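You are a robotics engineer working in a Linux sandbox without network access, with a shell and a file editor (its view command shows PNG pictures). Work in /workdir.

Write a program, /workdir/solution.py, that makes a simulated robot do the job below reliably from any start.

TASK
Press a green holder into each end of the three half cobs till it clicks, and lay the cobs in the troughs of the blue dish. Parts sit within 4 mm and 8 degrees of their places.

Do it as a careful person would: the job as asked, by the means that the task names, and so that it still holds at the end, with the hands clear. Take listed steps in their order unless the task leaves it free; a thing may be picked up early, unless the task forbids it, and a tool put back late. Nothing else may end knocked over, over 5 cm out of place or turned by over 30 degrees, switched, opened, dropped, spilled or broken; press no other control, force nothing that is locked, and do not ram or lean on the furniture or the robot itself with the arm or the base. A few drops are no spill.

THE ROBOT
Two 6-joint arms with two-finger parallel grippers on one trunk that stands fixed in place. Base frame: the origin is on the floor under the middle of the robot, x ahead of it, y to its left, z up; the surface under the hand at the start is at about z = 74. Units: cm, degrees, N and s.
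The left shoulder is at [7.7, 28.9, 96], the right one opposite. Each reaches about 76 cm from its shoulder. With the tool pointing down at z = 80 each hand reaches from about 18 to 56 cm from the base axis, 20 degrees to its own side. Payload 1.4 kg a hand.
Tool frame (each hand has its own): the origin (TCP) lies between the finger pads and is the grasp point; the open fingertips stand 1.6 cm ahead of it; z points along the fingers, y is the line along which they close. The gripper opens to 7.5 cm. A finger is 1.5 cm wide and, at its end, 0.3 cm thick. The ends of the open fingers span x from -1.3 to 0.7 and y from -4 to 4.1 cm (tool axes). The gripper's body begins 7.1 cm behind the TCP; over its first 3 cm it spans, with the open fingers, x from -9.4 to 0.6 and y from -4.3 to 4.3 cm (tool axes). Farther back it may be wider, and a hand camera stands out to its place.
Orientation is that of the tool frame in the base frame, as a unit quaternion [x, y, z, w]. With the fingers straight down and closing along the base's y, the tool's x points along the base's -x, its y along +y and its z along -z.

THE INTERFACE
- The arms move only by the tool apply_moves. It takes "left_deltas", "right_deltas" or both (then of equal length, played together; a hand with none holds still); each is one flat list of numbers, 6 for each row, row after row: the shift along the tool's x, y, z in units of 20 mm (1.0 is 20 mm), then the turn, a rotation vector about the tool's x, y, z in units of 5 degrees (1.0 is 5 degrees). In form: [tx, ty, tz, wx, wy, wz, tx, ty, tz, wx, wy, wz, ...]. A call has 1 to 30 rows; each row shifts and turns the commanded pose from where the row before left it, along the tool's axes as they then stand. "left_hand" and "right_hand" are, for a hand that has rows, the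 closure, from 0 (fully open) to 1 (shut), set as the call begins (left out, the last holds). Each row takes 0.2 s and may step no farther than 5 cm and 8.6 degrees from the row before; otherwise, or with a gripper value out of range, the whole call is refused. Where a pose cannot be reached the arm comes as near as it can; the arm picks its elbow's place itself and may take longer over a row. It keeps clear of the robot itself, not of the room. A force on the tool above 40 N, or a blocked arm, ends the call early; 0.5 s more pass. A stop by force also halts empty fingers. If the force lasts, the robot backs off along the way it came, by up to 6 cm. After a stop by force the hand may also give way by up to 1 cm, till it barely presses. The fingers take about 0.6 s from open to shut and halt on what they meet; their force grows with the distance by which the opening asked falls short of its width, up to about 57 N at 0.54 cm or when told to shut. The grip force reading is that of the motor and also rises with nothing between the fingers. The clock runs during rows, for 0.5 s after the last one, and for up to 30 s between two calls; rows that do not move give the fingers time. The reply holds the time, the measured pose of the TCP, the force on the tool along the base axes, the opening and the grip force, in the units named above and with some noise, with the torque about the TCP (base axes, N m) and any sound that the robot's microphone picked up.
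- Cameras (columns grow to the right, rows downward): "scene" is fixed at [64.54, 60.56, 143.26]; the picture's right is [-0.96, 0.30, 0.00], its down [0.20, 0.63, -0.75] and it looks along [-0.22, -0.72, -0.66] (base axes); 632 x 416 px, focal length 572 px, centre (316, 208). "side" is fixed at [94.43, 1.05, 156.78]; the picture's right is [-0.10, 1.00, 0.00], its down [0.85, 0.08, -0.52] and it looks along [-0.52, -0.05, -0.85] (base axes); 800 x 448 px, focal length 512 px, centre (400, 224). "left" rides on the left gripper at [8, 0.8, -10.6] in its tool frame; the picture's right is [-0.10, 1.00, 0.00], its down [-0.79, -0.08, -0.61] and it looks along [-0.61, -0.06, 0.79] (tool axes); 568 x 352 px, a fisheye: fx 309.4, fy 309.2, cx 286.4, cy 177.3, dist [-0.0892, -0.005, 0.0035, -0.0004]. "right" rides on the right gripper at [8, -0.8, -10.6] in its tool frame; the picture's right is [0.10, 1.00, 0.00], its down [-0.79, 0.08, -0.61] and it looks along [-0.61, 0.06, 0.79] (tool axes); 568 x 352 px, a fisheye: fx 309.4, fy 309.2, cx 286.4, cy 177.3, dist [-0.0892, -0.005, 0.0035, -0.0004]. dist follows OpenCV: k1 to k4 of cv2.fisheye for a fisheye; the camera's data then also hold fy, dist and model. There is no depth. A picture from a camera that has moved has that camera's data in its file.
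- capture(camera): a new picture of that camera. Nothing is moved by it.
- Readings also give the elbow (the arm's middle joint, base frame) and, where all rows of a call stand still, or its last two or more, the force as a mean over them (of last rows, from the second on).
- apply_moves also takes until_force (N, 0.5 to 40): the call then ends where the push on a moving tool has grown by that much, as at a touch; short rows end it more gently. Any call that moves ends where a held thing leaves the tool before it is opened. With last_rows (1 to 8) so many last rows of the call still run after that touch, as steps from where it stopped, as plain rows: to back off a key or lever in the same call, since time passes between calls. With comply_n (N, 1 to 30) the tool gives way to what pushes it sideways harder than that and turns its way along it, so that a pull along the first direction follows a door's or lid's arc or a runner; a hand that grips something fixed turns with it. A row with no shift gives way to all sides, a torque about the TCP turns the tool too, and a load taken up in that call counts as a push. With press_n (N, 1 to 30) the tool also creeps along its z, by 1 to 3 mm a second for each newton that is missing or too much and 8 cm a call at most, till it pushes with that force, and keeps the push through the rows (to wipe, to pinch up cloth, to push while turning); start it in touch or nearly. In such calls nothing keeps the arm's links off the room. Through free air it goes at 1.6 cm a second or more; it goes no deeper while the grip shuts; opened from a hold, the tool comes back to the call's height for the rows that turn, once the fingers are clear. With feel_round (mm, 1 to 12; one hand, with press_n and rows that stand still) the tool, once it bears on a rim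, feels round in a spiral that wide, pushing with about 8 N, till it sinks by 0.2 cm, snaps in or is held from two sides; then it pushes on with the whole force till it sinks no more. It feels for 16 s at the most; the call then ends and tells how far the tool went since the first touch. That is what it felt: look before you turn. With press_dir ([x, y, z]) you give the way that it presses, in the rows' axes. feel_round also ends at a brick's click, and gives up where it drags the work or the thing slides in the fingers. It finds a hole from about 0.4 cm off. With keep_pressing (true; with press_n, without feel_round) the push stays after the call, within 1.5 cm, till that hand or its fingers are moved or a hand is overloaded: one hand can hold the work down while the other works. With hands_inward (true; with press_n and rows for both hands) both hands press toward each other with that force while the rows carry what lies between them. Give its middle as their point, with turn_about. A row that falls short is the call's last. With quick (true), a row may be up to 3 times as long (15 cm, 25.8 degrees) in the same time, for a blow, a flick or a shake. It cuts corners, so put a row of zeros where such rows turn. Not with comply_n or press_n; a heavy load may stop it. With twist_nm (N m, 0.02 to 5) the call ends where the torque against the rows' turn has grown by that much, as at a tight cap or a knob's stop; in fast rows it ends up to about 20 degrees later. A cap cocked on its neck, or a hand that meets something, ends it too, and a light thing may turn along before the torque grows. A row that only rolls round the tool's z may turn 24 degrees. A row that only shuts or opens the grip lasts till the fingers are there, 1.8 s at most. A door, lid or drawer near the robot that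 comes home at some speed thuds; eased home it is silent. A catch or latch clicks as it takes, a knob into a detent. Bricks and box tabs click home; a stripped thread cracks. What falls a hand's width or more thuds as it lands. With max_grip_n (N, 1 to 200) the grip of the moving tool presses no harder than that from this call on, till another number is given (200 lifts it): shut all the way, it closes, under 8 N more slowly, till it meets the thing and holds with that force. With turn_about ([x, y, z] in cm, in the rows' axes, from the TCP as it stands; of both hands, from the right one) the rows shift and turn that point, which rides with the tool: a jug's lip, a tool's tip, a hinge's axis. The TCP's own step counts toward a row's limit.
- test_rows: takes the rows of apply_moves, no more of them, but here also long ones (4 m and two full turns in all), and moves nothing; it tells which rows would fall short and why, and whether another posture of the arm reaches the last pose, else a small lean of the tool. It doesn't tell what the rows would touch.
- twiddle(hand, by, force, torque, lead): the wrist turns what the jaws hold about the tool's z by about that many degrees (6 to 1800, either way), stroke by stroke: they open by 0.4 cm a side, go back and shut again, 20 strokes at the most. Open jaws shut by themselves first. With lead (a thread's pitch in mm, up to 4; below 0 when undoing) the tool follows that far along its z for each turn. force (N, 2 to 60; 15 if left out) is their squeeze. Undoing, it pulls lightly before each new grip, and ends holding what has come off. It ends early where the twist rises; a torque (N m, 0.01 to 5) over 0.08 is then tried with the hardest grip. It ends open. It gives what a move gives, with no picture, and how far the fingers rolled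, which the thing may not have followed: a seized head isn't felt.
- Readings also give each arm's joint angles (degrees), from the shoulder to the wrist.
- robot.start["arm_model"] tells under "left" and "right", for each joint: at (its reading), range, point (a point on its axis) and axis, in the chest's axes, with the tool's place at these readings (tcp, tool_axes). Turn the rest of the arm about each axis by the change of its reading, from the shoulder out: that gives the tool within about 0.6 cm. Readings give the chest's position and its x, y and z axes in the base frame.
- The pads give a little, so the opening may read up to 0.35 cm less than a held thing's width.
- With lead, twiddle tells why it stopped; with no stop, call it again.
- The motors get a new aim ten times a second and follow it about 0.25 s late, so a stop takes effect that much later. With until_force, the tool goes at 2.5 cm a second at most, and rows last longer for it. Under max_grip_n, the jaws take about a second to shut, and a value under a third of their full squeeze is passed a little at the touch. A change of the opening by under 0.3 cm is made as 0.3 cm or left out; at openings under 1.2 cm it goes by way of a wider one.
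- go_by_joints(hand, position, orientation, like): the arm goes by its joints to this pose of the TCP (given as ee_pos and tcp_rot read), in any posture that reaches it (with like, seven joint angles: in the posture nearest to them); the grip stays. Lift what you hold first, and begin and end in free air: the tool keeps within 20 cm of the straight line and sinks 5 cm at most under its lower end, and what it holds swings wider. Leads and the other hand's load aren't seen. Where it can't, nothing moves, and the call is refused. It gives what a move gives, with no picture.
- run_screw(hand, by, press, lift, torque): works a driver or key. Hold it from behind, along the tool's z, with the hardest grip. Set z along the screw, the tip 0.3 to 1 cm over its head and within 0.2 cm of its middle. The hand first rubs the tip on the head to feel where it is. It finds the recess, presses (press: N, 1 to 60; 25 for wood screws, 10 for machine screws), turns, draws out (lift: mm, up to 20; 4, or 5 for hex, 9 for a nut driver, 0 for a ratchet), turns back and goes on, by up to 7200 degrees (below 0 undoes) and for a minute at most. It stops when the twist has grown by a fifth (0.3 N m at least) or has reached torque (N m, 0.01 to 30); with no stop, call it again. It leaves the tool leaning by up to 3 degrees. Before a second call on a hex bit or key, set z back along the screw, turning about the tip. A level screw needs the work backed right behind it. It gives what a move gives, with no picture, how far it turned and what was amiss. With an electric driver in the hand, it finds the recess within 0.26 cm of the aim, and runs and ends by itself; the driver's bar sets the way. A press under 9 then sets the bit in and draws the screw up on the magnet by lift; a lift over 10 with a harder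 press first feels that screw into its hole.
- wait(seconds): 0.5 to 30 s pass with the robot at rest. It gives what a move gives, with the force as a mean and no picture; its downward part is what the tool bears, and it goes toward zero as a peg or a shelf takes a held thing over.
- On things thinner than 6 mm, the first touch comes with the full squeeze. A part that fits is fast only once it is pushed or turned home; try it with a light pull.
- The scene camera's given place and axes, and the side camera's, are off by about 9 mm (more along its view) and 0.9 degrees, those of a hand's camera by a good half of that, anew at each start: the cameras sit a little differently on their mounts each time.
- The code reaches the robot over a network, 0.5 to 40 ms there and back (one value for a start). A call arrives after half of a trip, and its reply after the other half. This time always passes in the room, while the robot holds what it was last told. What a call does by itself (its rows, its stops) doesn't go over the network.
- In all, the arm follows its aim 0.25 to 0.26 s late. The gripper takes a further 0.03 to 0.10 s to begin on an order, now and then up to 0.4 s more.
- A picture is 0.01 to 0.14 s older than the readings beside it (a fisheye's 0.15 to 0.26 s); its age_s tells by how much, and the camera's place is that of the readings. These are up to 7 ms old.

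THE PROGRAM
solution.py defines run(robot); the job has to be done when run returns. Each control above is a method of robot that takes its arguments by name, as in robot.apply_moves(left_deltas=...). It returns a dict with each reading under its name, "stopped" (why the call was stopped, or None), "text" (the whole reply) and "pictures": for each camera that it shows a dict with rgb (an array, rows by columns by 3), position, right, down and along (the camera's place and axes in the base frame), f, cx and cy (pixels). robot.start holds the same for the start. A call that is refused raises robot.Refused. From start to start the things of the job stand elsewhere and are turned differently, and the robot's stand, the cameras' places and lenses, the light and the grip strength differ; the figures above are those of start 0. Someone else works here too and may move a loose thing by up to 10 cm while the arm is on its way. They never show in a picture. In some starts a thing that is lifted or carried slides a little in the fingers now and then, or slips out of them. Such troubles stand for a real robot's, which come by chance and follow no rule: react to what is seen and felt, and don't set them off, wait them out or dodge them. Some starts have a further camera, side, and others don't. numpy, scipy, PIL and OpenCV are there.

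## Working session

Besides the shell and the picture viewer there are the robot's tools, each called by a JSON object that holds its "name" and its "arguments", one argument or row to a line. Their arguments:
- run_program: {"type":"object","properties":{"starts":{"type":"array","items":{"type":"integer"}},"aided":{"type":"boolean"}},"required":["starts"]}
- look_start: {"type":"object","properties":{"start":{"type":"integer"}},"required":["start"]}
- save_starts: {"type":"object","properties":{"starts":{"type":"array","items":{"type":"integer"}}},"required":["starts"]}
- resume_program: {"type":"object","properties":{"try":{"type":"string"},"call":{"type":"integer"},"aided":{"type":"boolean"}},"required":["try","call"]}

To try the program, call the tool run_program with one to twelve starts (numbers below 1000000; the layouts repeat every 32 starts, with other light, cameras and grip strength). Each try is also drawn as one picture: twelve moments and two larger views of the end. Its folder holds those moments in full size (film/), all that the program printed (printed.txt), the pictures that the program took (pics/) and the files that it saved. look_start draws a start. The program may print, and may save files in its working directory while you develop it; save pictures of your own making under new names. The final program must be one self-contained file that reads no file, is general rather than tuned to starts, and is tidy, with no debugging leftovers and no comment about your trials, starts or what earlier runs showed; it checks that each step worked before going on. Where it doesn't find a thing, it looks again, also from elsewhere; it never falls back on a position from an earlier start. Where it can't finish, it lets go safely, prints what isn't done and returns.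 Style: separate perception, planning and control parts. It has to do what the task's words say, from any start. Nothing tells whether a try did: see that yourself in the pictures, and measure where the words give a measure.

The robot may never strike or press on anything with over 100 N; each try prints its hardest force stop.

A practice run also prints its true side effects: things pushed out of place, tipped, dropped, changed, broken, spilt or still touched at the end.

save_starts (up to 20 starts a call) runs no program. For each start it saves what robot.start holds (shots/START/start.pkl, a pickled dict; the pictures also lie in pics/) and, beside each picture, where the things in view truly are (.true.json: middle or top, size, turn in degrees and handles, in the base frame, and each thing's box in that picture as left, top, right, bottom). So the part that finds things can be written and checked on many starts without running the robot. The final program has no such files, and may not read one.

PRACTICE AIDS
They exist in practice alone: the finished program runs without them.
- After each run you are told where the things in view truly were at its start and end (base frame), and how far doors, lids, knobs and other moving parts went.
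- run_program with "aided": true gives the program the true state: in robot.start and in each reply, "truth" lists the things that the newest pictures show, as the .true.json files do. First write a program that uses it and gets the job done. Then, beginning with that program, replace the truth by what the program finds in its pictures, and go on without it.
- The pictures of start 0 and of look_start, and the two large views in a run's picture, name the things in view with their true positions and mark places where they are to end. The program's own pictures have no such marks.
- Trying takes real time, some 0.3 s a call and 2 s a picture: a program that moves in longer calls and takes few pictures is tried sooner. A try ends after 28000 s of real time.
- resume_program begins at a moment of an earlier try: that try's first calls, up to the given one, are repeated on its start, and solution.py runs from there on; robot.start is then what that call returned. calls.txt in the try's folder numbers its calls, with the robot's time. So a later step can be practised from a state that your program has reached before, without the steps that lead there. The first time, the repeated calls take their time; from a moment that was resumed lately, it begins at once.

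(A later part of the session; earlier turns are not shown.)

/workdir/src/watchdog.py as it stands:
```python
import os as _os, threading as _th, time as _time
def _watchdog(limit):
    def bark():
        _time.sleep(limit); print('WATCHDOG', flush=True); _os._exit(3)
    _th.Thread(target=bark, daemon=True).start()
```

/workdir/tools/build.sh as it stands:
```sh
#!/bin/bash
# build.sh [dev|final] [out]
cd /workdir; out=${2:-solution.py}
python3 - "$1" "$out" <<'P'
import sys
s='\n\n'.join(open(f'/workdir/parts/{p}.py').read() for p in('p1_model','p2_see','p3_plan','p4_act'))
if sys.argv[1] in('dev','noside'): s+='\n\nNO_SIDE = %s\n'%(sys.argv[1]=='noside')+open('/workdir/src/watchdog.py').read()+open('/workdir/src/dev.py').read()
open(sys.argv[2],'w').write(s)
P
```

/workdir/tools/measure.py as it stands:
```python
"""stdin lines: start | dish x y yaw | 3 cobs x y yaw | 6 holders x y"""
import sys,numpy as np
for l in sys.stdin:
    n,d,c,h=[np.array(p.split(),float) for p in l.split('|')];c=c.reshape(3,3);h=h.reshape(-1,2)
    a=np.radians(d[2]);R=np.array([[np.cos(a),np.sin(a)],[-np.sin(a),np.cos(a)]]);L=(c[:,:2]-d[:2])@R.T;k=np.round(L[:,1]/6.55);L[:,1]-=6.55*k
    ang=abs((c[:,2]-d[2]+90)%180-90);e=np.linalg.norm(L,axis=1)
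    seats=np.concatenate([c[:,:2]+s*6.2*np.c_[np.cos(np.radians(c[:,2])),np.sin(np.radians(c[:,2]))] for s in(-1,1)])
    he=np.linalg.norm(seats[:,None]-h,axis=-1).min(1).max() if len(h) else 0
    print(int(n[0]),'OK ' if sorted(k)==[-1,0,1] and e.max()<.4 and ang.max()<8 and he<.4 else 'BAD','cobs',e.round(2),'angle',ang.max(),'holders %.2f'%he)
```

View /tmp/m.png

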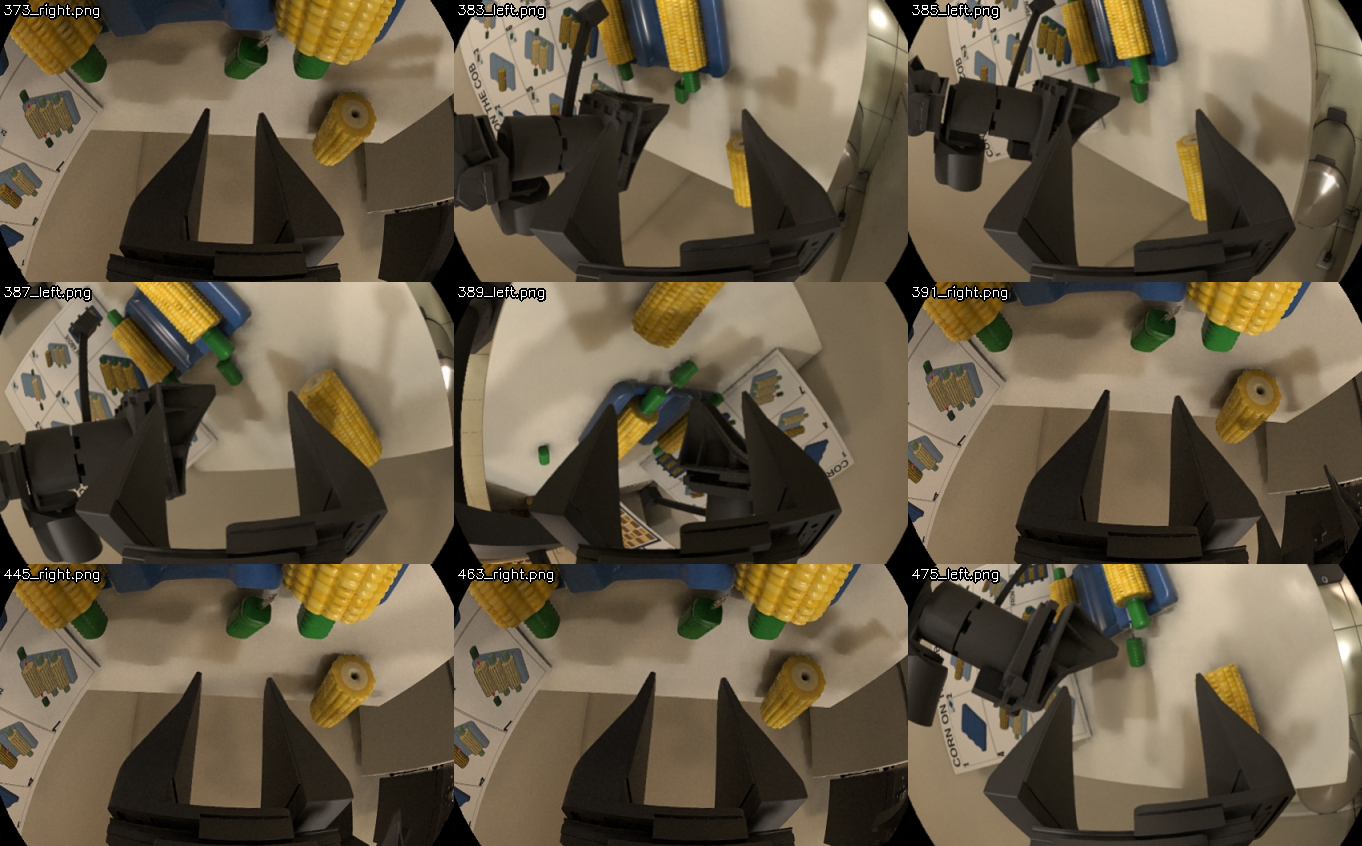

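{"name": "run_program", "arguments": {
  "starts": [2067,2069,2070,2072,2073,2075,2076,2077,2078,2079],
  "aided": false
}}

```text
start 2067: the program ran to its end; ended at 747 s after 455 calls; force stops 0; side effects: none; picture: runs/042_start2067/film.png
truly, at the start (base frame, cm): corn dish middle [54.2, -3.1, 75.0], turned -136.0 degrees; half corn cob middle [55.1, 21.7, 76.2], turned 70.0 degrees; half corn cob middle [39.2, 6.5, 76.2], turned -160.0 degrees; half corn cob middle [28.7, -6.1, 76.2], turned 92.0 degrees; corn holder middle [62.9, 15.5, 74.9], turned -105.0 degrees; corn holder middle [66.9, -0.7, 74.9], turned -58.0 degrees; corn holder middle [76.2, 6.3, 74.9], turned -170.0 degrees; corn holder middle [41.6, -13.6, 74.9], turned -51.0 degrees; corn holder middle [35.7, -25.4, 74.9], turned 31.0 degrees; corn holder middle [48.4, -21.2, 74.9], turned 81.0 degrees; crooked bamboo piece middle [19.6, -20.4, 75.0], turned -45.0 degrees; zigzag bamboo piece middle [27.8, -29.9, 75.0], turned -133.0 degrees; tee bamboo piece middle [17.0, -32.2, 75.0], turned -47.0 degrees; thick bamboo piece middle [25.1, -40.4, 75.0], turned 41.0 degrees; leaflet middle [69.1, -21.0, 87.3], turned -135.0 degrees
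truly, at the end (base frame, cm): corn dish middle [54.2, -3.1, 75.0], turned -136.0 degrees; half corn cob middle [54.1, -3.3, 76.9], turned -136.0 degrees; half corn cob middle [58.7, -7.9, 76.9], turned -136.0 degrees; half corn cob middle [49.5, 1.7, 77.0], turned -136.0 degrees; corn holder middle [54.3, -12.3, 76.9], turned -46.0 degrees; corn holder middle [63.2, -3.6, 76.9], turned 134.0 degrees; corn holder middle [49.6, -7.6, 76.9], turned -46.0 degrees; corn holder middle [45.0, -2.6, 77.0], turned 134.0 degrees; corn holder middle [58.6, 1.1, 76.9], turned -46.0 degrees; corn holder middle [54.0, 6.1, 77.0], turned -46.0 degrees; zigzag bamboo piece middle [27.8, -29.9, 75.0], turned -133.0 degrees; thick bamboo piece middle [25.1, -40.4, 75.0], turned 41.0 degrees; tee bamboo piece middle [17.0, -32.2, 75.0], turned -47.0 degrees; crooked bamboo piece middle [19.6, -20.4, 75.0], turned -45.0 degrees; hooked bamboo piece middle [10.5, -23.9, 75.0], turned -131.0 degrees; leaflet middle [26.6, -63.4, 87.3], turned -135.0 degrees
Done.

start 2069: the program ran to its end; ended at 728 s after 465 calls; force stops 0; side effects: none; picture: runs/042_start2069/film.png
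truly, at the start (base frame, cm): corn dish middle [51.6, -3.7, 75.0], turned -133.0 degrees; half corn cob middle [55.4, 21.2, 76.2], turned 6.0 degrees; half corn cob middle [38.4, 6.5, 76.2], turned -135.0 degrees; half corn cob middle [28.6, -6.1, 76.2], turned -136.0 degrees; corn holder middle [69.5, 13.8, 74.9], turned -112.0 degrees; corn holder middle [57.7, 8.7, 74.9], turned -41.0 degrees; corn holder middle [65.1, 4.0, 74.9], turned -156.0 degrees; corn holder middle [47.7, -16.2, 74.9], turned -34.0 degrees; corn holder middle [35.4, -11.4, 74.9], turned 17.0 degrees; corn holder middle [39.1, -18.8, 74.9], turned 29.0 degrees; zigzag bamboo piece middle [27.8, -29.9, 75.0], turned -133.0 degrees; crooked bamboo piece middle [19.6, -20.4, 75.0], turned -45.0 degrees; tee bamboo piece middle [17.0, -32.2, 75.0], turned -47.0 degrees; thick bamboo piece middle [25.1, -40.4, 75.0], turned 41.0 degrees; leaflet middle [71.4, -17.5, 87.3], turned -136.0 degrees; iron frame middle [11.0, -47.7, 74.9], turned -135.0 degrees
truly, at the end (base frame, cm): corn dish middle [51.6, -3.7, 75.0], turned -133.0 degrees; half corn cob middle [46.9, 0.8, 76.9], turned 47.0 degrees; half corn cob middle [56.5, -8.2, 77.0], turned -133.0 degrees; half corn cob middle [51.6, -3.8, 76.9], turned -133.0 degrees; corn holder middle [60.8, -3.7, 76.9], turned -43.0 degrees; corn holder middle [47.4, -8.3, 76.9], turned -43.0 degrees; corn holder middle [42.6, -3.7, 76.9], turned 137.0 degrees; corn holder middle [51.2, 5.3, 76.9], turned -43.0 degrees; corn holder middle [52.2, -12.8, 76.9], turned -43.0 degrees; corn holder middle [55.9, 0.7, 76.9], turned -43.0 degrees; zigzag bamboo piece middle [27.8, -29.9, 75.0], turned -133.0 degrees; thick bamboo piece middle [25.1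, -40.4, 75.0], turned 41.0 degrees; tee bamboo piece middle [17.0, -32.2, 75.0], turned -47.0 degrees; crooked bamboo piece middle [19.6, -20.4, 75.0], turned -45.0 degrees; leaflet middle [26.6, -63.4, 87.3], turned -135.0 degrees; iron frame middle [11.0, -47.7, 74.9], turned -135.0 degrees
Done.

start 2070: the program ran to its end; ended at 832 s after 501 calls; force stops 0; side effects: none; picture: runs/042_start2070/film.png
truly, at the start (base frame, cm): corn dish middle [46.3, 39.0, 75.0], turned -90.0 degrees; half corn cob middle [28.9, 53.7, 76.2], turned 163.0 degrees; half corn cob middle [28.6, 41.1, 76.2], turned -109.0 degrees; half corn cob middle [29.5, 19.9, 76.2], turned -167.0 degrees; corn holder middle [40.1, 60.5, 74.9], turned -54.0 degrees; corn holder middle [50.2, 52.9, 74.9], turned 9.0 degrees; corn holder middle [53.4, 63.0, 74.9], turned -107.0 degrees; corn holder middle [46.5, 28.2, 74.9], turned 20.0 degrees; corn holder middle [48.6, 12.0, 74.9], turned 77.0 degrees; corn holder middle [50.5, 20.6, 74.9], turned 75.0 degrees; hooked bamboo piece middle [29.3, -4.5, 75.0], turned -86.0 degrees; crooked bamboo piece middle [33.3, 4.4, 75.0], turned 0.0 degrees; tee bamboo piece middle [39.8, -5.8, 75.0], turned -2.0 degrees; long bamboo piece middle [32.1, -14.8, 75.0], turned -87.0 degrees; zigzag bamboo piece middle [45.8, 3.5, 75.0], turned -88.0 degrees; thick bamboo piece middle [51.3, -5.8, 75.0], turned 86.0 degrees
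truly, at the end (base frame, cm): corn dish middle [46.3, 39.0, 75.0], turned -90.0 degrees; half corn cob middle [39.8, 39.2, 76.9], turned -90.0 degrees; half corn cob middle [52.9, 38.8, 76.9], turned -90.0 degrees; half corn cob middle [46.4, 39.0, 76.9], turned -90.0 degrees; corn holder middle [39.8, 33.0, 76.9], turned 180.0 degrees; corn holder middle [46.3, 45.2, 76.9], turned -180.0 degrees; corn holder middle [39.8, 45.4, 76.9], turned 180.0 degrees; corn holder middle [46.4, 32.8, 76.9], turned -180.0 degrees; corn holder middle [52.9, 32.6, 76.9], turned 180.0 degrees; corn holder middle [52.9, 45.1, 76.9], turned 180.0 degrees; square bamboo piece middle [31.0, -28.2, 75.0], turned -82.0 degrees; stepped bamboo piece middle [38.8, -36.2, 75.0], turned -93.0 degrees; long bamboo piece middle [32.1, -14.8, 75.0], turned -87.0 degrees; iron frame middle [46.5, -21.0, 74.9], turned -90.0 degrees; notched bamboo piece middle [50.8, -36.2, 75.0], turned 3.0 degrees; hooked bamboo piece middle [29.3, -4.5, 75.0], turned -86.0 degrees
Trouble: a cob is not where it was
Done.

start 2072: the program ran to its end; ended at 724 s after 452 calls; force stops 0; side effects: none; picture: runs/042_start2072/film.png
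truly, at the start (base frame, cm): corn dish middle [53.4, -5.3, 75.0], turned -137.0 degrees; half corn cob middle [49.8, 18.3, 76.2], turned -19.0 degrees; half corn cob middle [39.4, 2.1, 76.2], turned -136.0 degrees; half corn cob middle [25.3, -8.4, 76.2], turned 149.0 degrees; corn holder middle [67.5, 13.0, 74.9], turned -144.0 degrees; corn holder middle [57.8, 8.7, 74.9], turned -50.0 degrees; corn holder middle [70.5, 3.5, 74.9], turned -136.0 degrees; corn holder middle [38.9, -11.1, 74.9], turned 2.0 degrees; corn holder middle [29.5, -18.3, 74.9], turned 30.0 degrees; corn holder middle [44.4, -17.8, 74.9], turned 70.0 degrees; crooked bamboo piece middle [19.6, -20.4, 75.0], turned -45.0 degrees; zigzag bamboo piece middle [27.8, -29.9, 75.0], turned -133.0 degrees; tee bamboo piece middle [17.0, -32.2, 75.0], turned -47.0 degrees; thick bamboo piece middle [25.1, -40.4, 75.0], turned 41.0 degrees; leaflet middle [69.1, -21.0, 87.3], turned -135.0 degrees
truly, at the end (base frame, cm): corn dish middle [53.4, -5.3, 75.0], turned -137.0 degrees; half corn cob middle [48.9, -0.6, 77.0], turned 43.0 degrees; half corn cob middle [57.8, -10.2, 76.9], turned -137.0 degrees; half corn cob middle [53.2, -5.4, 76.9], turned 43.0 degrees; corn holder middle [53.2, -14.5, 76.9], turned -47.0 degrees; corn holder middle [62.3, -6.0, 76.9], turned 133.0 degrees; corn holder middle [57.7, -1.1, 76.9], turned 133.0 degrees; corn holder middle [48.7, -9.6, 76.9], turned -47.0 degrees; corn holder middle [53.4, 3.6, 76.9], turned 133.0 degrees; corn holder middle [44.3, -4.9, 76.9], turned 133.0 degrees; zigzag bamboo piece middle [27.8, -29.9, 75.0], turned -133.0 degrees; thick bamboo piece middle [25.1, -40.4, 75.0], turned 41.0 degrees; crooked bamboo piece middle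 [19.6, -20.4, 75.0], turned -45.0 degrees; tee bamboo piece middle [17.0, -32.2, 75.0], turned -47.0 degrees; hooked bamboo piece middle [10.5, -23.9, 75.0], turned -131.0 degrees; iron frame middle [11.0, -47.7, 74.9], turned -135.0 degrees
Done.

start 2073: the program ran to its end; ended at 767 s after 461 calls; force stops 0; side effects: none; picture: runs/042_start2073/film.png
truly, at the start (base frame, cm): corn dish middle [55.4, -0.9, 75.0], turned -139.0 degrees; half corn cob middle [58.3, 25.3, 76.2], turned -160.0 degrees; half corn cob middle [44.0, 13.3, 76.2], turned -140.0 degrees; half corn cob middle [30.8, -1.8, 76.2], turned 9.0 degrees; corn holder middle [70.5, 14.4, 74.9], turned -111.0 degrees; corn holder middle [63.2, 13.1, 74.9], turned -53.0 degrees; corn holder middle [67.3, 6.3, 74.9], turned -167.0 degrees; corn holder middle [42.8, -9.1, 74.9], turned -19.0 degrees; corn holder middle [34.8, -17.7, 74.9], turned 5.0 degrees; corn holder middle [48.6, -12.6, 74.9], turned 53.0 degrees; crooked bamboo piece middle [23.1, -16.9, 75.0], turned -45.0 degrees; zigzag bamboo piece middle [31.3, -26.4, 75.0], turned -133.0 degrees; tee bamboo piece middle [20.5, -28.7, 75.0], turned -47.0 degrees; hooked bamboo piece middle [14.0, -20.4, 75.0], turned -131.0 degrees; thick bamboo piece middle [28.6, -36.8, 75.0], turned 41.0 degrees; iron frame middle [14.5, -44.2, 74.9], turned -135.0 degrees
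truly, at the end (base frame, cm): corn dish middle [55.4, -0.9, 75.0], turned -139.0 degrees; half corn cob middle [55.2, -0.9, 76.9], turned -139.0 degrees; half corn cob middle [59.6, -5.8, 77.0], turned -139.0 degrees; half corn cob middle [51.0, 4.1, 76.9], turned -139.0 degrees; corn holder middle [59.9, 3.1, 76.9], turned 131.0 degrees; corn holder middle [64.3, -1.8, 76.9], turned 131.0 degrees; corn holder middle [54.9, -9.9, 76.9], turned -49.0 degrees; corn holder middle [50.5, -5.0, 76.9], turned -49.0 degrees; corn holder middle [46.3, 0.0, 76.9], turned 131.0 degrees; corn holder middle [55.7, 8.2, 76.9], turned -49.0 degrees; zigzag bamboo piece middle [31.3, -26.4, 75.0], turned -133.0 degrees; thick bamboo piece middle [28.6, -36.8, 75.0], turned 41.0 degrees; tee bamboo piece middle [20.5, -28.7, 75.0], turned -47.0 degrees; crooked bamboo piece middle [23.1, -16.9, 75.0], turned -45.0 degrees; hooked bamboo piece middle [14.0, -20.4, 75.0], turned -131.0 degrees; leaflet middle [30.2, -59.9, 87.3], turned -135.0 degrees
Done.

start 2075: the program ran to its end; ended at 902 s after 562 calls; force stops 0; side effects: none; picture: runs/042_start2075/film.png
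truly, at the start (base frame, cm): corn dish middle [57.3, 1.6, 75.0], turned -144.0 degrees; half corn cob middle [56.5, 23.7, 76.2], turned -48.0 degrees; half corn cob middle [43.7, 12.3, 76.2], turned -150.0 degrees; half corn cob middle [32.0, -4.6, 76.2], turned -159.0 degrees; corn holder middle [70.9, 14.9, 74.9], turned -140.0 degrees; corn holder middle [63.2, 12.0, 74.9], turned -45.0 degrees; corn holder middle [65.3, 17.1, 74.9], turned 180.0 degrees; corn holder middle [51.8, -12.6, 74.9], turned -46.0 degrees; corn holder middle [37.8, -20.6, 74.9], turned 54.0 degrees; corn holder middle [43.2, -6.4, 74.9], turned 85.0 degrees; leaflet middle [30.2, -59.9, 87.3], turned -135.0 degrees; thick bamboo piece middle [28.6, -36.8, 75.0], turned 41.0 degrees; iron frame middle [14.5, -44.2, 74.9], turned -135.0 degrees; zigzag bamboo piece middle [31.3, -26.4, 75.0], turned -133.0 degrees; tee bamboo piece middle [20.5, -28.7, 75.0], turned -47.0 degrees; notched bamboo piece middle [6.8, -58.0, 75.0], turned -42.0 degrees
truly, at the end (base frame, cm): corn dish middle [57.3, 1.6, 75.0], turned -144.0 degrees; half corn cob middle [61.0, -3.9, 76.9], turned 36.0 degrees; half corn cob middle [57.2, 1.5, 76.9], turned -145.0 degrees; half corn cob middle [53.6, 6.9, 77.0], turned -144.0 degrees; corn holder middle [66.1, -0.2, 76.9], turned 126.0 degrees; corn holder middle [48.6, 3.3, 77.0], turned 126.0 degrees; corn holder middle [62.2, 5.1, 76.9], turned 125.0 degrees; corn holder middle [58.7, 10.5, 77.0], turned -54.0 degrees; corn holder middle [52.1, -2.1, 76.9], turned -55.0 degrees; corn holder middle [56.0, -7.5, 76.9], turned -54.0 degrees; zigzag bamboo piece middle [31.3, -26.4, 75.0], turned -133.0 degrees; thick bamboo piece middle [28.6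, -36.8, 75.0], turned 41.0 degrees; tee bamboo piece middle [20.5, -28.7, 75.0], turned -47.0 degrees; crooked bamboo piece middle [23.1, -16.9, 75.0], turned -45.0 degrees; hooked bamboo piece middle [14.0, -20.4, 75.0], turned -131.0 degrees; leaflet middle [30.2, -59.9, 87.3], turned -135.0 degrees
Trouble: stopped in row 8 (right hand): the held thing left the tool; the commanded pose is now the measured one
Trouble: the holder did not click in
Done.

start 2076: the program ran to its end; ended at 816 s after 512 calls; force stops 0; side effects: none; picture: runs/042_start2076/film.png
truly, at the start (base frame, cm): corn dish middle [56.2, -1.3, 75.0], turned -129.0 degrees; half corn cob middle [57.1, 22.3, 76.2], turned 107.0 degrees; half corn cob middle [44.5, 13.3, 76.2], turned -128.0 degrees; half corn cob middle [31.3, -3.7, 76.2], turned 35.0 degrees; corn holder middle [69.5, 18.1, 74.9], turned -114.0 degrees; corn holder middle [64.2, 6.4, 74.9], turned -52.0 degrees; corn holder middle [74.8, 12.9, 74.9], turned -140.0 degrees; corn holder middle [45.9, -9.9, 74.9], turned -5.0 degrees; corn holder middle [39.6, -15.4, 74.9], turned 44.0 degrees; corn holder middle [45.3, -22.0, 74.9], turned 91.0 degrees; crooked bamboo piece middle [23.1, -16.9, 75.0], turned -45.0 degrees; zigzag bamboo piece middle [31.3, -26.4, 75.0], turned -133.0 degrees; tee bamboo piece middle [20.5, -28.7, 75.0], turned -47.0 degrees; hooked bamboo piece middle [14.0, -20.4, 75.0], turned -131.0 degrees; thick bamboo piece middle [28.6, -36.8, 75.0], turned 41.0 degrees; long bamboo piece middle [8.7, -29.6, 75.0], turned -132.0 degrees
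truly, at the end (base frame, cm): corn dish middle [56.2, -1.3, 75.0], turned -129.0 degrees; half corn cob middle [50.9, 2.8, 77.0], turned -129.0 degrees; half corn cob middle [61.3, -5.5, 76.9], turned 51.0 degrees; half corn cob middle [56.2, -1.4, 77.0], turned 51.0 degrees; corn holder middle [65.2, -0.6, 76.9], turned 141.0 degrees; corn holder middle [57.4, -10.3, 76.9], turned -39.0 degrees; corn holder middle [60.1, 3.5, 76.9], turned 141.0 degrees; corn holder middle [47.0, -2.1, 77.0], turned 141.0 degrees; corn holder middle [52.3, -6.2, 76.9], turned -39.0 degrees; corn holder middle [54.8, 7.7, 77.0], turned -39.0 degrees; zigzag bamboo piece middle [31.3, -26.4, 75.0], turned -133.0 degrees; thick bamboo piece middle [28.6, -36.8, 75.0], turned 41.0 degrees; tee bamboo piece middle [20.5, -28.7, 75.0], turned -47.0 degrees; crooked bamboo piece middle [23.1, -16.9, 75.0], turned -45.0 degrees; hooked bamboo piece middle [14.0, -20.4, 75.0], turned -131.0 degrees; leaflet middle [30.2, -59.9, 87.3], turned -135.0 degrees
Done.

start 2077: the program ran to its end; ended at 892 s after 585 calls; force stops 0; side effects: none; picture: runs/042_start2077/film.png
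truly, at the start (base frame, cm): corn dish middle [54.9, -3.3, 75.0], turned -138.0 degrees; half corn cob middle [52.0, 20.3, 76.2], turned 66.0 degrees; half corn cob middle [42.3, 8.1, 76.2], turned -118.0 degrees; half corn cob middle [25.2, -6.3, 76.2], turned -90.0 degrees; corn holder middle [58.2, 13.3, 74.9], turned -145.0 degrees; corn holder middle [60.5, 6.3, 74.9], turned -47.0 degrees; corn holder middle [70.9, 7.0, 74.9], turned -121.0 degrees; corn holder middle [45.8, -14.4, 74.9], turned -27.0 degrees; corn holder middle [34.0, -14.7, 74.9], turned 15.0 degrees; corn holder middle [42.4, -20.1, 74.9], turned 61.0 degrees; crooked bamboo piece middle [19.6, -20.4, 75.0], turned -45.0 degrees; zigzag bamboo piece middle [27.8, -29.9, 75.0], turned -133.0 degrees; tee bamboo piece middle [17.0, -32.2, 75.0], turned -47.0 degrees; hooked bamboo piece middle [10.5, -23.9, 75.0], turned -131.0 degrees; thick bamboo piece middle [25.1, -40.4, 75.0], turned 41.0 degrees; leaflet middle [69.1, -21.0, 87.3], turned -135.0 degrees
truly, at the end (base frame, cm): corn dish middle [54.9, -3.3, 75.0], turned -138.0 degrees; half corn cob middle [50.4, 1.4, 77.0], turned 42.0 degrees; half corn cob middle [59.3, -8.2, 76.9], turned -138.0 degrees; half corn cob middle [54.7, -3.4, 76.9], turned -138.0 degrees; corn holder middle [64.0, -4.1, 76.9], turned -48.0 degrees; corn holder middle [54.7, -12.4, 76.9], turned -48.0 degrees; corn holder middle [50.1, -7.5, 76.9], turned -48.0 degrees; corn holder middle [45.8, -2.8, 76.9], turned 132.0 degrees; corn holder middle [59.3, 0.8, 76.9], turned -48.0 degrees; corn holder middle [55.0, 5.6, 76.9], turned -48.0 degrees; zigzag bamboo piece middle [27.8, -29.9, 75.0], turned -133.0 degrees; thick bamboo piece middle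 [25.1, -40.4, 75.0], turned 41.0 degrees; crooked bamboo piece middle [19.6, -20.4, 75.0], turned -45.0 degrees; tee bamboo piece middle [17.0, -32.2, 75.0], turned -47.0 degrees; hooked bamboo piece middle [10.5, -23.9, 75.0], turned -131.0 degrees; iron frame middle [11.0, -47.7, 74.9], turned -135.0 degrees
Done.

start 2078: the program ran to its end; ended at 708 s after 434 calls; force stops 0; side effects: none; picture: runs/042_start2078/film.png
truly, at the start (base frame, cm): corn dish middle [51.3, -3.0, 75.0], turned -133.0 degrees; half corn cob middle [51.8, 18.4, 76.2], turned -112.0 degrees; half corn cob middle [34.6, 5.6, 76.2], turned -141.0 degrees; half corn cob middle [26.1, -9.1, 76.2], turned -55.0 degrees; corn holder middle [61.5, 16.8, 74.9], turned -128.0 degrees; corn holder middle [58.8, 9.5, 74.9], turned -47.0 degrees; corn holder middle [65.7, 6.6, 74.9], turned -158.0 degrees; corn holder middle [43.1, -13.7, 74.9], turned 22.0 degrees; corn holder middle [36.9, -10.9, 74.9], turned 56.0 degrees; corn holder middle [42.9, -26.9, 74.9], turned 53.0 degrees; crooked bamboo piece middle [19.6, -20.4, 75.0], turned -45.0 degrees; zigzag bamboo piece middle [27.8, -29.9, 75.0], turned -133.0 degrees; hooked bamboo piece middle [10.5, -23.9, 75.0], turned -131.0 degrees; tee bamboo piece middle [17.0, -32.2, 75.0], turned -47.0 degrees; thick bamboo piece middle [25.1, -40.4, 75.0], turned 41.0 degrees; leaflet middle [69.4, -19.8, 87.3], turned -135.0 degrees
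truly, at the end (base frame, cm): corn dish middle [51.3, -3.0, 75.0], turned -133.0 degrees; half corn cob middle [51.4, -3.0, 76.9], turned -134.0 degrees; half corn cob middle [56.2, -7.5, 76.9], turned -133.0 degrees; half corn cob middle [46.6, 1.5, 77.0], turned -133.0 degrees; corn holder middle [55.7, 1.4, 76.9], turned 136.0 degrees; corn holder middle [60.4, -3.0, 76.9], turned 137.0 degrees; corn holder middle [47.0, -7.5, 76.9], turned -44.0 degrees; corn holder middle [50.9, 6.0, 76.9], turned -43.0 degrees; corn holder middle [51.9, -12.1, 76.9], turned -43.0 degrees; corn holder middle [42.4, -3.1, 76.9], turned 137.0 degrees; zigzag bamboo piece middle [27.8, -29.9, 75.0], turned -133.0 degrees; thick bamboo piece middle [25.1, -40.4, 75.0], turned 41.0 degrees; tee bamboo piece middle [17.0, -32.2, 75.0], turned -47.0 degrees; crooked bamboo piece middle [19.6, -20.4, 75.0], turned -45.0 degrees; hooked bamboo piece middle [10.5, -23.9, 75.0], turned -131.0 degrees; iron frame middle [11.0, -47.7, 74.9], turned -135.0 degrees
Done.

start 2079: the program ran to its end; ended at 779 s after 473 calls; force stops 0; side effects: none; picture: runs/042_start2079/film.png
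truly, at the start (base frame, cm): corn dish middle [40.5, 43.1, 75.0], turned -90.0 degrees; half corn cob middle [25.3, 58.2, 76.2], turned -93.0 degrees; half corn cob middle [22.4, 42.7, 76.2], turned 119.0 degrees; half corn cob middle [25.0, 23.3, 76.2], turned 165.0 degrees; corn holder middle [40.0, 62.0, 74.9], turned -64.0 degrees; corn holder middle [33.6, 55.9, 74.9], turned 5.0 degrees; corn holder middle [45.9, 63.6, 74.9], turned -93.0 degrees; corn holder middle [36.0, 30.2, 74.9], turned 25.0 degrees; corn holder middle [39.8, 15.8, 74.9], turned 66.0 degrees; corn holder middle [47.0, 17.4, 74.9], turned 121.0 degrees; crooked bamboo piece middle [28.3, 4.4, 75.0], turned 0.0 degrees; hooked bamboo piece middle [24.3, -4.5, 75.0], turned -86.0 degrees; tee bamboo piece middle [34.8, -5.8, 75.0], turned -2.0 degrees; zigzag bamboo piece middle [40.8, 3.5, 75.0], turned -88.0 degrees; long bamboo piece middle [27.1, -14.8, 75.0], turned -87.0 degrees; thick bamboo piece middle [46.3, -5.8, 75.0], turned 86.0 degrees
truly, at the end (base frame, cm): corn dish middle [40.5, 43.1, 75.0], turned -90.0 degrees; half corn cob middle [47.1, 43.0, 76.9], turned -91.0 degrees; half corn cob middle [34.0, 43.3, 77.0], turned -90.0 degrees; half corn cob middle [40.5, 43.1, 76.9], turned -90.0 degrees; corn holder middle [34.0, 37.1, 76.9], turned 180.0 degrees; corn holder middle [40.6, 49.4, 76.9], turned 0.0 degrees; corn holder middle [34.1, 49.5, 76.9], turned 179.0 degrees; corn holder middle [40.5, 36.9, 76.9], turned 180.0 degrees; corn holder middle [47.1, 36.8, 76.9], turned 179.0 degrees; corn holder middle [47.2, 49.2, 76.9], turned 180.0 degrees; square bamboo piece middle [26.0, -28.2, 75.0], turned -82.0 degrees; stepped bamboo piece middle [33.8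, -36.2, 75.0], turned -93.0 degrees; iron frame middle [41.5, -21.0, 74.9], turned -90.0 degrees; notched bamboo piece middle [45.8, -36.2, 75.0], turned 3.0 degrees; long bamboo piece middle [27.1, -14.8, 75.0], turned -87.0 degrees; tee bamboo piece middle [34.8, -5.8, 75.0], turned -2.0 degrees
Done.
```

```bash
cd /workdir && python3 tools/measure.py <<'E'
2067|54.2 -3.1 -136|54.1 -3.3 -136 58.7 -7.9 -136 49.5 1.7 -136|54.3 -12.3 63.2 -3.6 49.6 -7.6 45.0 -2.6 58.6 1.1 54.0 6.1
2069|51.6 -3.7 -133|46.9 0.8 47 56.5 -8.2 -133 51.6 -3.8 -133|60.8 -3.7 47.4 -8.3 42.6 -3.7 51.2 5.3 52.2 -12.8 55.9 0.7
2070|46.3 39.0 -90|39.8 39.2 -90 52.9 38.8 -90 46.4 39.0 -90|39.8 33.0 46.3 45.2 39.8 45.4 46.4 32.8 52.9 32.6 52.9 45.1
2072|53.4 -5.3 -137|48.9 -0.6 43 57.8 -10.2 -137 53.2 -5.4 43|53.2 -14.5 62.3 -6.0 57.7 -1.1 48.7 -9.6 53.4 3.6 44.3 -4.9
2073|55.4 -0.9 -139|55.2 -0.9 -139 59.6 -5.8 -139 51.0 4.1 -139|59.9 3.1 64.3 -1.8 54.9 -9.9 50.5 -5.0 46.3 0.0 55.7 8.2
2075|57.3 1.6 -144|61.0 -3.9 36 57.2 1.5 -145 53.6 6.9 -144|66.1 -0.2 48.6 3.3 62.2 5.1 58.7 10.5 52.1 -2.1 56.0 -7.5
2076|56.2 -1.3 -129|50.9 2.8 -129 61.3 -5.5 51 56.2 -1.4 51|65.2 -0.6 57.4 -10.3 60.1 3.5 47.0 -2.1 52.3 -6.2 54.8 7.7
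2077|54.9 -3.3 -138|50.4 1.4 42 59.3 -8.2 -138 54.7 -3.4 -138|64.0 -4.1 54.7 -12.4 50.1 -7.5 45.8 -2.8 59.3 0.8 55.0 5.6
2078|51.3 -3.0 -133|51.4 -3.0 -134 56.2 -7.5 -133 46.6 1.5 -133|55.7 1.4 60.4 -3.0 47.0 -7.5 50.9 6.0 51.9 -12.1 42.4 -3.1
2079|40.5 43.1 -90|47.1 43.0 -91 34.0 43.3 -90 40.5 43.1 -90|34.0 37.1 40.6 49.4 34.1 49.5 40.5 36.9 47.1 36.8 47.2 49.2
E
grep -c . /dev/null; for d in runs/04[012]_*; do t=$(grep -h Trouble $d/printed.txt | cut -c10-60 | sort | uniq -c | tr -s ' ' | tr '\n' ';'); [ -n "$t" ] && echo "$d $t"; done; grep -n "def confirm" -A32 parts/p2_see.py; grep -n "def lose" -A22 parts/p2_see.py; grep -n "def find(" -A75 parts/p2_see.py
```

```text
2067 OK  cobs [0.22 0.1  0.17] angle 0.0 holders 0.11
2069 OK  cobs [0.1  0.11 0.1 ] angle 0.0 holders 0.10
2070 OK  cobs [0.21 0.21 0.1 ] angle 0.0 holders 0.10
2072 OK  cobs [0.1  0.13 0.22] angle 0.0 holders 0.10
2073 OK  cobs [0.2  0.11 0.12] angle 0.0 holders 0.07
2075 OK  cobs [0.25 0.14 0.15] angle 1.0 holders 0.10
2076 OK  cobs [0.21 0.08 0.1 ] angle 0.0 holders 0.08
2077 OK  cobs [0.2  0.04 0.22] angle 0.0 holders 0.10
2078 OK  cobs [0.1  0.11 0.1 ] angle 1.0 holders 0.10
2079 OK  cobs [0.11 0.21 0.  ] angle 1.0 holders 0.14
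0
runs/040_start2048  1 the holder did not click in;
runs/040_start2053  1 a holder is not where it was; 1 stopped in row 6 (right hand): the held thing left ;
runs/040_start2056  1 a cob is not where it was;
runs/040_start2071  1 a holder is not where it was;
runs/041_start2054  1 a holder is not where it was;
runs/041_start2057  1 the holder did not click in;
runs/041_start2058  1 a cob is not where it was;
runs/041_start2059  7 no room to grip the holder; 1 stopped in row 9 (right hand): the held thing left ;
runs/041_start2060  1 a holder is not where it was;
runs/041_start2064  1 a holder is not where it was;
runs/041_start2065  1 a cob is not where it was;
runs/042_start2070  1 a cob is not where it was;
runs/042_start2075  1 stopped in row 8 (right hand): the held thing left ; 1 the holder did not click in;
690:    def confirm(self, pictures, things):
691-        """Refines everything by the pictures, drops those things that they do not bear out; gives the matches."""
692-        matches = []
693-        for picture in pictures:
694-            self.observe(picture)
695-            matches.append([thing.match for thing in things])
696-        for thing, values in zip(things, np.transpose(matches)):
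697-            if (values > .55).sum() <= (values < .3).sum():
698-                self.lose(thing)
699-        for thing in things[::-1]:
700-            if thing in self.things and self.is_double(thing):
701-                self.lose(thing)
702-        return np.array(matches)
703-
704-    def is_double(self, thing):
705-        """Whether a thing's middle lies inside another of its kind."""
706-        others = [(kind.solids[0], other.place() @ local) for other in self.things if other is not thing
707-                  for kind, local in other.parts() if kind is thing.kind]
708-        return clearance(np.r_[thing.place()[:3, 3], 0][None], others) < .4
709-
710-    def refit(self, pictures):
711-        """Fits everything anew, from its present value; True if the things bear out what both hands' cameras show."""
712-        self.filter.covariance = self.prior[1].copy()
713-        matches = self.confirm(pictures, list(self.things))
714-        shares = [matches[[picture.camera == arm.name for picture in pictures]] for arm in self.arms]
715-        return all((share > .7).sum() > 3 * (share <= .7).sum() for share in shares)
716-
717-    def forget(self):
718-        for thing in list(self.things):
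719-            self.lose(thing)
720-        self.filter.restore(self.prior)
721-        self.footprints, self.all_seen = self.footprints[:0], False
722-
383:    def lose(self, thing):
384-        if thing.arm:
385-            self.detach(thing.arm)
386-        if thing in self.things:
387-            self.things.remove(thing)
388-            self.missing.append(thing)
389-
390-    # ---- refining it by a picture
391-
392-    def place_robot(self, picture):
393-        """Puts camera and arms where they were for a picture; returns (place, slopes) of the camera and the tools."""
394-        tools = {}
395-        for arm, (readings, opening) in picture.postures.items():
396-            joints = readings + arm.error(readings)
397-            frames = arm.frames(joints)
398-            slopes = np.zeros((6, len(self.filter.covariance)))
399-            slopes[:, arm.root.slot] = adjoint(arm.root.value)
400-            slopes[:, arm.zero.slot] = slopes[:, arm.play.slot] = joint_twists(frames)
401-            tools[arm.name] = frames[-1], slopes
402-            picture.robot[arm] = arm.bodies(joints, opening)
403-        camera = self.filter.chain(*tools.get(picture.camera, (np.eye(4), None)), self.cameras[picture.camera])
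404-        picture.pose = camera[0]
405-        return camera, tools
672:    def find(self, pictures, kinds=(DISH, COB, HOLDER)):
673-        """Takes up those missing things whose colour and edges the pictures show."""
674-        for kind in kinds:
675-            places = self.search(kind, pictures) if self.lacks(kind) else []
676-            if kind is DISH and self.lacks(kind):
677-                places += [self.dish.place()] * self.all_seen
678-                places = sorted(places, key=lambda place: self.support(place, pictures))[-1:]
679-            while places and self.lacks(kind):
680-                supposed = [self.take_up(kind, places.pop(0), pictures) for _ in self.lacks(kind)[:len(places)]]
681-                values, covariance = self.filter.save()
682-                misses = {thing: thing.misses for thing in self.things}
683-                self.confirm(pictures, supposed)
684-                for thing, count in misses.items():
685-                    thing.misses = min(thing.misses, count)
686-                if set(supposed) & set(self.things):
687-                    values = self.filter.save()[0]
688-                self.filter.restore((values, covariance))
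689-
690-    def confirm(self, pictures, things):
691-        """Refines everything by the pictures, drops those things that they do not bear out; gives the matches."""
692-        matches = []
693-        for picture in pictures:
694-            self.observe(picture)
695-            matches.append([thing.match for thing in things])
696-        for thing, values in zip(things, np.transpose(matches)):
697-            if (values > .55).sum() <= (values < .3).sum():
698-                self.lose(thing)
699-        for thing in things[::-1]:
700-            if thing in self.things and self.is_double(thing):
701-                self.lose(thing)
702-        return np.array(matches)
703-
704-    def is_double(self, thing):
705-        """Whether a thing's middle lies inside another of its kind."""
706-        others = [(kind.solids[0], other.place() @ local) for other in self.things if other is not thing
707-                  for kind, local in other.parts() if kind is thing.kind]
708-        return clearance(np.r_[thing.place()[:3, 3], 0][None], others) < .4
709-
710-    def refit(self, pictures):
711-        """Fits everything anew, from its present value; True if the things bear out what both hands' cameras show."""
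712-        self.filter.covariance = self.prior[1].copy()
713-        matches = self.confirm(pictures, list(self.things))
714-        shares = [matches[[picture.camera == arm.name for picture in pictures]] for arm in self.arms]
715-        return all((share > .7).sum() > 3 * (share <= .7).sum() for share in shares)
716-
717-    def forget(self):
718-        for thing in list(self.things):
719-            self.lose(thing)
720-        self.filter.restore(self.prior)
721-        self.footprints, self.all_seen = self.footprints[:0], False
722-
723-    # ---- the room
724-
725-    @staticmethod
726-    def outside(points, region):
727-        """How far points lie outside a convex region of the floor plan; negative inside."""
728-        return (points[..., :2] @ region[:, :2].T + region[:, 2]).max(-1)
729-
730-    def dish_ahead(self):
731-        """The dish's pose on the table, turned so that its y points away from the robot."""
732-        dish = self.dish.place()
733-        return shift(*dish[:2, 3], TABLE) @ rot(Z, heading(dish) + (0 if dish[:2, Y] @ dish[:2, 3] > 0 else np.pi))
734-
735-    def around_dish(self):
736-        """Points of the table from whose views all of the parts can be seen."""
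737-        return list(transform(self.dish_ahead(), np.array([(0, -4, 0), (-15, -12, 0), (-16, 3, 0), (0, -12, 0),
738-                                                           (16, 3, 0), (16, -12, 0), (0, 0, 0)], float)))
739-
740-    def patch_points(self, step):
741-        low, high = self.footprints.min(0), self.footprints.max(0)
742-        points = grid(np.arange(low[X], high[X], step), np.arange(low[Y], high[Y], step))
743-        return points[self.outside(points, self.patch) < -2]
744-
745-    def map_patch(self):
746-        """The table surely spans the places where things have lain; the arms stay near that patch and the robot."""
747-        lying = balls_of([body for thing in self.things if thing.arm is None for body in thing.bodies()])
```

View /workdir/runs/042_start2075/film.png

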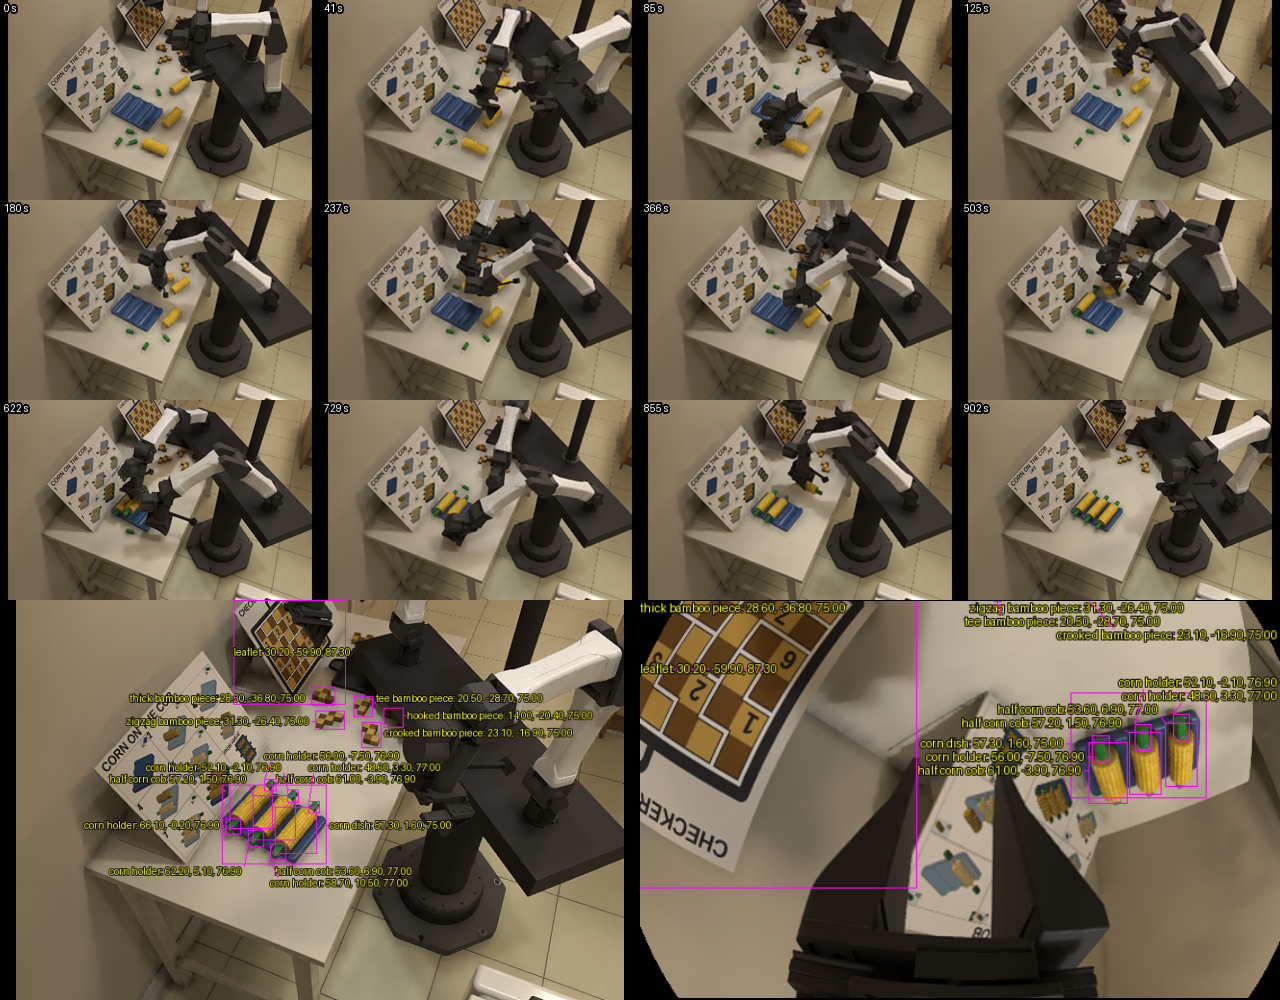

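```bash
cd /workdir && cmp solution.py src/final_run040.py && tools/build.sh dev && cat src/dev.py | head -70
```

```text
import pickle as _pk, traceback as _tb
np.set_printoptions(precision=2, suppress=True, linewidth=220)
_KIND = {'corn dish': DISH, 'half corn cob': COB, 'corn holder': HOLDER}


class _Rec:
    def __init__(s, robot):
        s.r = robot; s.start = dict(robot.start); s.Refused = robot.Refused; s.log = []; s.last = robot.start
        if NO_SIDE: s.start['pictures'] = {c: p for c, p in s.start['pictures'].items() if c != 'side'}
        s.log.append(('start', {}, s.strip(s.start)))
    def strip(s, d):
        o = dict(d); o['pictures'] = {c: dict(p, rgb=cv2.imencode('.png', p['rgb'])[1]) for c, p in d.get('pictures', {}).items()}
        return o
    def __getattr__(s, n):
        def f(**k):
            d = getattr(s.r, n)(**k); s.last = dict(s.last, **d); s.log.append((n, k, s.strip(d)))
            for l in d.get('text', '').split('\n'):
                if l.startswith('heard') or l.startswith('stopped') or 'short' in l or 'reach' in l: print('   !', len(s.log) - 1, l[:200])
            return d
        return f


def _truth(rec, thing):
    T = [t for t in rec.last.get('truth', []) if _KIND.get(t['name']) is thing.kind]
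    if not T: return ''
    c = (thing.place() @ shift(1.1 * (thing.kind is HOLDER)))[:3, 3]
    t = min(T, key=lambda t: np.linalg.norm(t['centre'] - c))
    return f" true-est {t['centre'] - c}"


def _instrument(job, rec, after=None):
    sc = job.scene
    def nm(a):
        if isinstance(a, Arm): return a.name[0].upper()
        if isinstance(a, Thing): return a.kind.name[0] + str(a.pose.slot.start // 6) + str(a.place()[:2, 3].round(0))
        if isinstance(a, Grip): return 'slant%.0f/open%.1f/sc%.1f' % (a.slant, a.opening, a.score)
        return ''
    def wrap(o, name, post=None, pre=True):
        f = getattr(o, name)
        def g(*a, **k):
            if pre: print('%d t%.0f' % (len(rec.log), rec.last['time']), name, *filter(None, map(nm, a)), flush=True)
            try: return f(*a, **k)
            finally:
                if post: post(*a)
        setattr(o, name, g)
    for n in ('take', 'press', 'lay', 'rake', 'set_aside', 'carry', 'recover', 'review'): wrap(job, n)
    show = lambda *a: print('   things', ' '.join('%s%s' % (nm(t), 'v%.1f' % t.pin_votes if t.kind is HOLDER else '') for t in sc.things), 'missing', [t.kind.name for t in sc.missing])
    at = sc.attach
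    def attach(t, a): at(t, a); print('   attach', t.pose.value[[0, 2], 3], 't%.1f' % np.degrees(np.arcsin(t.pose.value[2, 0])), 'w%.2f' % a.opening, 'lean%.0f' % np.degrees(np.arcsin(a.tool()[2, 1])), 'tip%.2f' % (balls_of(a.bodies()) @ (0, 0, 1, -1) - TABLE).min())
    sc.attach = attach
    wrap(job, 'review', lambda: print('   fits', *['%.2f' % sc.misfit(c)[0] for c in sc.loose(COB)]), False)
    wrap(job, 'survey', show); wrap(job, 'hunt', show)
    wrap(job, 'check_lying', lambda a, t, *_: print('   lying', len(rec.log) - 1, t.kind.name, 'm%.2f' % t.match, 'v%.2f' % t.pin_votes if t.kind is HOLDER else '', _truth(rec, t), 'misfit %.2f %.1f' % tuple(sc.misfit(t) / np.array([1, DEG])) if len(t.holders) == 2 else ''), False)
    wrap(job, 'check_held', lambda a: a.load and (a.load.kind is COB or sc.other(a).load) and print('   held', len(rec.log) - 1, a.load.kind.name, 'm%.2f' % a.load.match, 'w%.2f' % a.opening, a.load.pose.value[[0, 2], 3], 't%.1f' % np.degrees(np.arcsin(a.load.pose.value[2, 0])), _truth(rec, a.load), 'hole', *job.hole, *(['other m%.2f' % sc.other(a).load.match] if sc.other(a).load else [])), False)
    push = Press.push
    def p(self, f, d):
        r = push(self, f, d); TR.append('%.0f:%.2f' % (f, r[0]) + ('(%.1f,%.1f)' % tuple(r[1:]) if np.hypot(*r[1:]) > .15 or f == 0 else '')); return r
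    Press.push = p; TR = []
    def flush(*a):
        if TR: print('   push', *TR); TR.clear()
    lu = job.line_up
    job.line_up = lambda *a: (flush(), lu(*a))
    wrap(job, 'insert', flush, False)
    st = job.driver.settle
    def settle(a, tol):
        n = len(rec.log)
        try: st(a, tol)
        finally:
            if len(rec.log) - n > 5: print('   settle', n, len(rec.log) - n, (a.tool() - a.tool(job.driver.goals[a]))[:3, 3], np.degrees(job.driver.trims[a]).round(1))
```

{"name": "run_program", "arguments": {
  "starts": [2059],
  "aided": false
}}

```text
start 2059: the program ran to its end; ended at 758 s after 456 calls; force stops 0; side effects: none; picture: runs/043_start2059/film.png
truly, at the start (base frame, cm): corn dish middle [50.0, -8.7, 75.0], turned -133.0 degrees; half corn cob middle [54.8, 15.9, 76.2], turned -127.0 degrees; half corn cob middle [39.3, 7.1, 76.2], turned 66.0 degrees; half corn cob middle [26.5, -3.8, 76.2], turned -118.0 degrees; corn holder middle [45.6, 15.8, 74.9], turned -137.0 degrees; corn holder middle [61.0, -1.0, 74.9], turned -90.0 degrees; corn holder middle [63.0, 9.4, 74.9], turned -153.0 degrees; corn holder middle [31.9, -12.4, 74.9], turned -34.0 degrees; corn holder middle [37.5, -18.1, 74.9], turned 0.0 degrees; corn holder middle [43.2, -27.1, 74.9], turned 79.0 degrees; crooked bamboo piece middle [16.1, -24.0, 75.0], turned -45.0 degrees; zigzag bamboo piece middle [24.3, -33.4, 75.0], turned -133.0 degrees; tee bamboo piece middle [13.4, -35.8, 75.0], turned -47.0 degrees; leaflet middle [65.5, -24.5, 87.3], turned -135.0 degrees; thick bamboo piece middle [21.6, -43.9, 75.0], turned 41.0 degrees
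truly, at the end (base frame, cm): corn dish middle [50.0, -8.7, 75.0], turned -133.0 degrees; half corn cob middle [50.0, -8.7, 76.9], turned -133.0 degrees; half corn cob middle [54.7, -13.2, 76.9], turned 46.0 degrees; half corn cob middle [45.0, -4.2, 77.0], turned 47.0 degrees; corn holder middle [50.4, -17.7, 76.9], turned -44.0 degrees; corn holder middle [45.7, -13.2, 76.9], turned -43.0 degrees; corn holder middle [59.0, -8.7, 76.9], turned -44.0 degrees; corn holder middle [40.8, -8.7, 77.0], turned 137.0 degrees; corn holder middle [54.2, -4.2, 76.9], turned -43.0 degrees; corn holder middle [49.3, 0.3, 77.0], turned -43.0 degrees; zigzag bamboo piece middle [24.3, -33.4, 75.0], turned -133.0 degrees; thick bamboo piece middle [21.6, -43.9, 75.0], turned 41.0 degrees; crooked bamboo piece middle [16.1, -24.0, 75.0], turned -45.0 degrees; tee bamboo piece middle [13.4, -35.8, 75.0], turned -47.0 degrees; leaflet middle [65.5, -24.5, 87.3], turned -135.0 degrees; iron frame middle [7.4, -51.3, 74.9], turned -135.0 degrees
cpu 52 snaps 6 ['Trouble: stopped in row 4 (left hand): the held thing left the tool; t', 'Done.']
```

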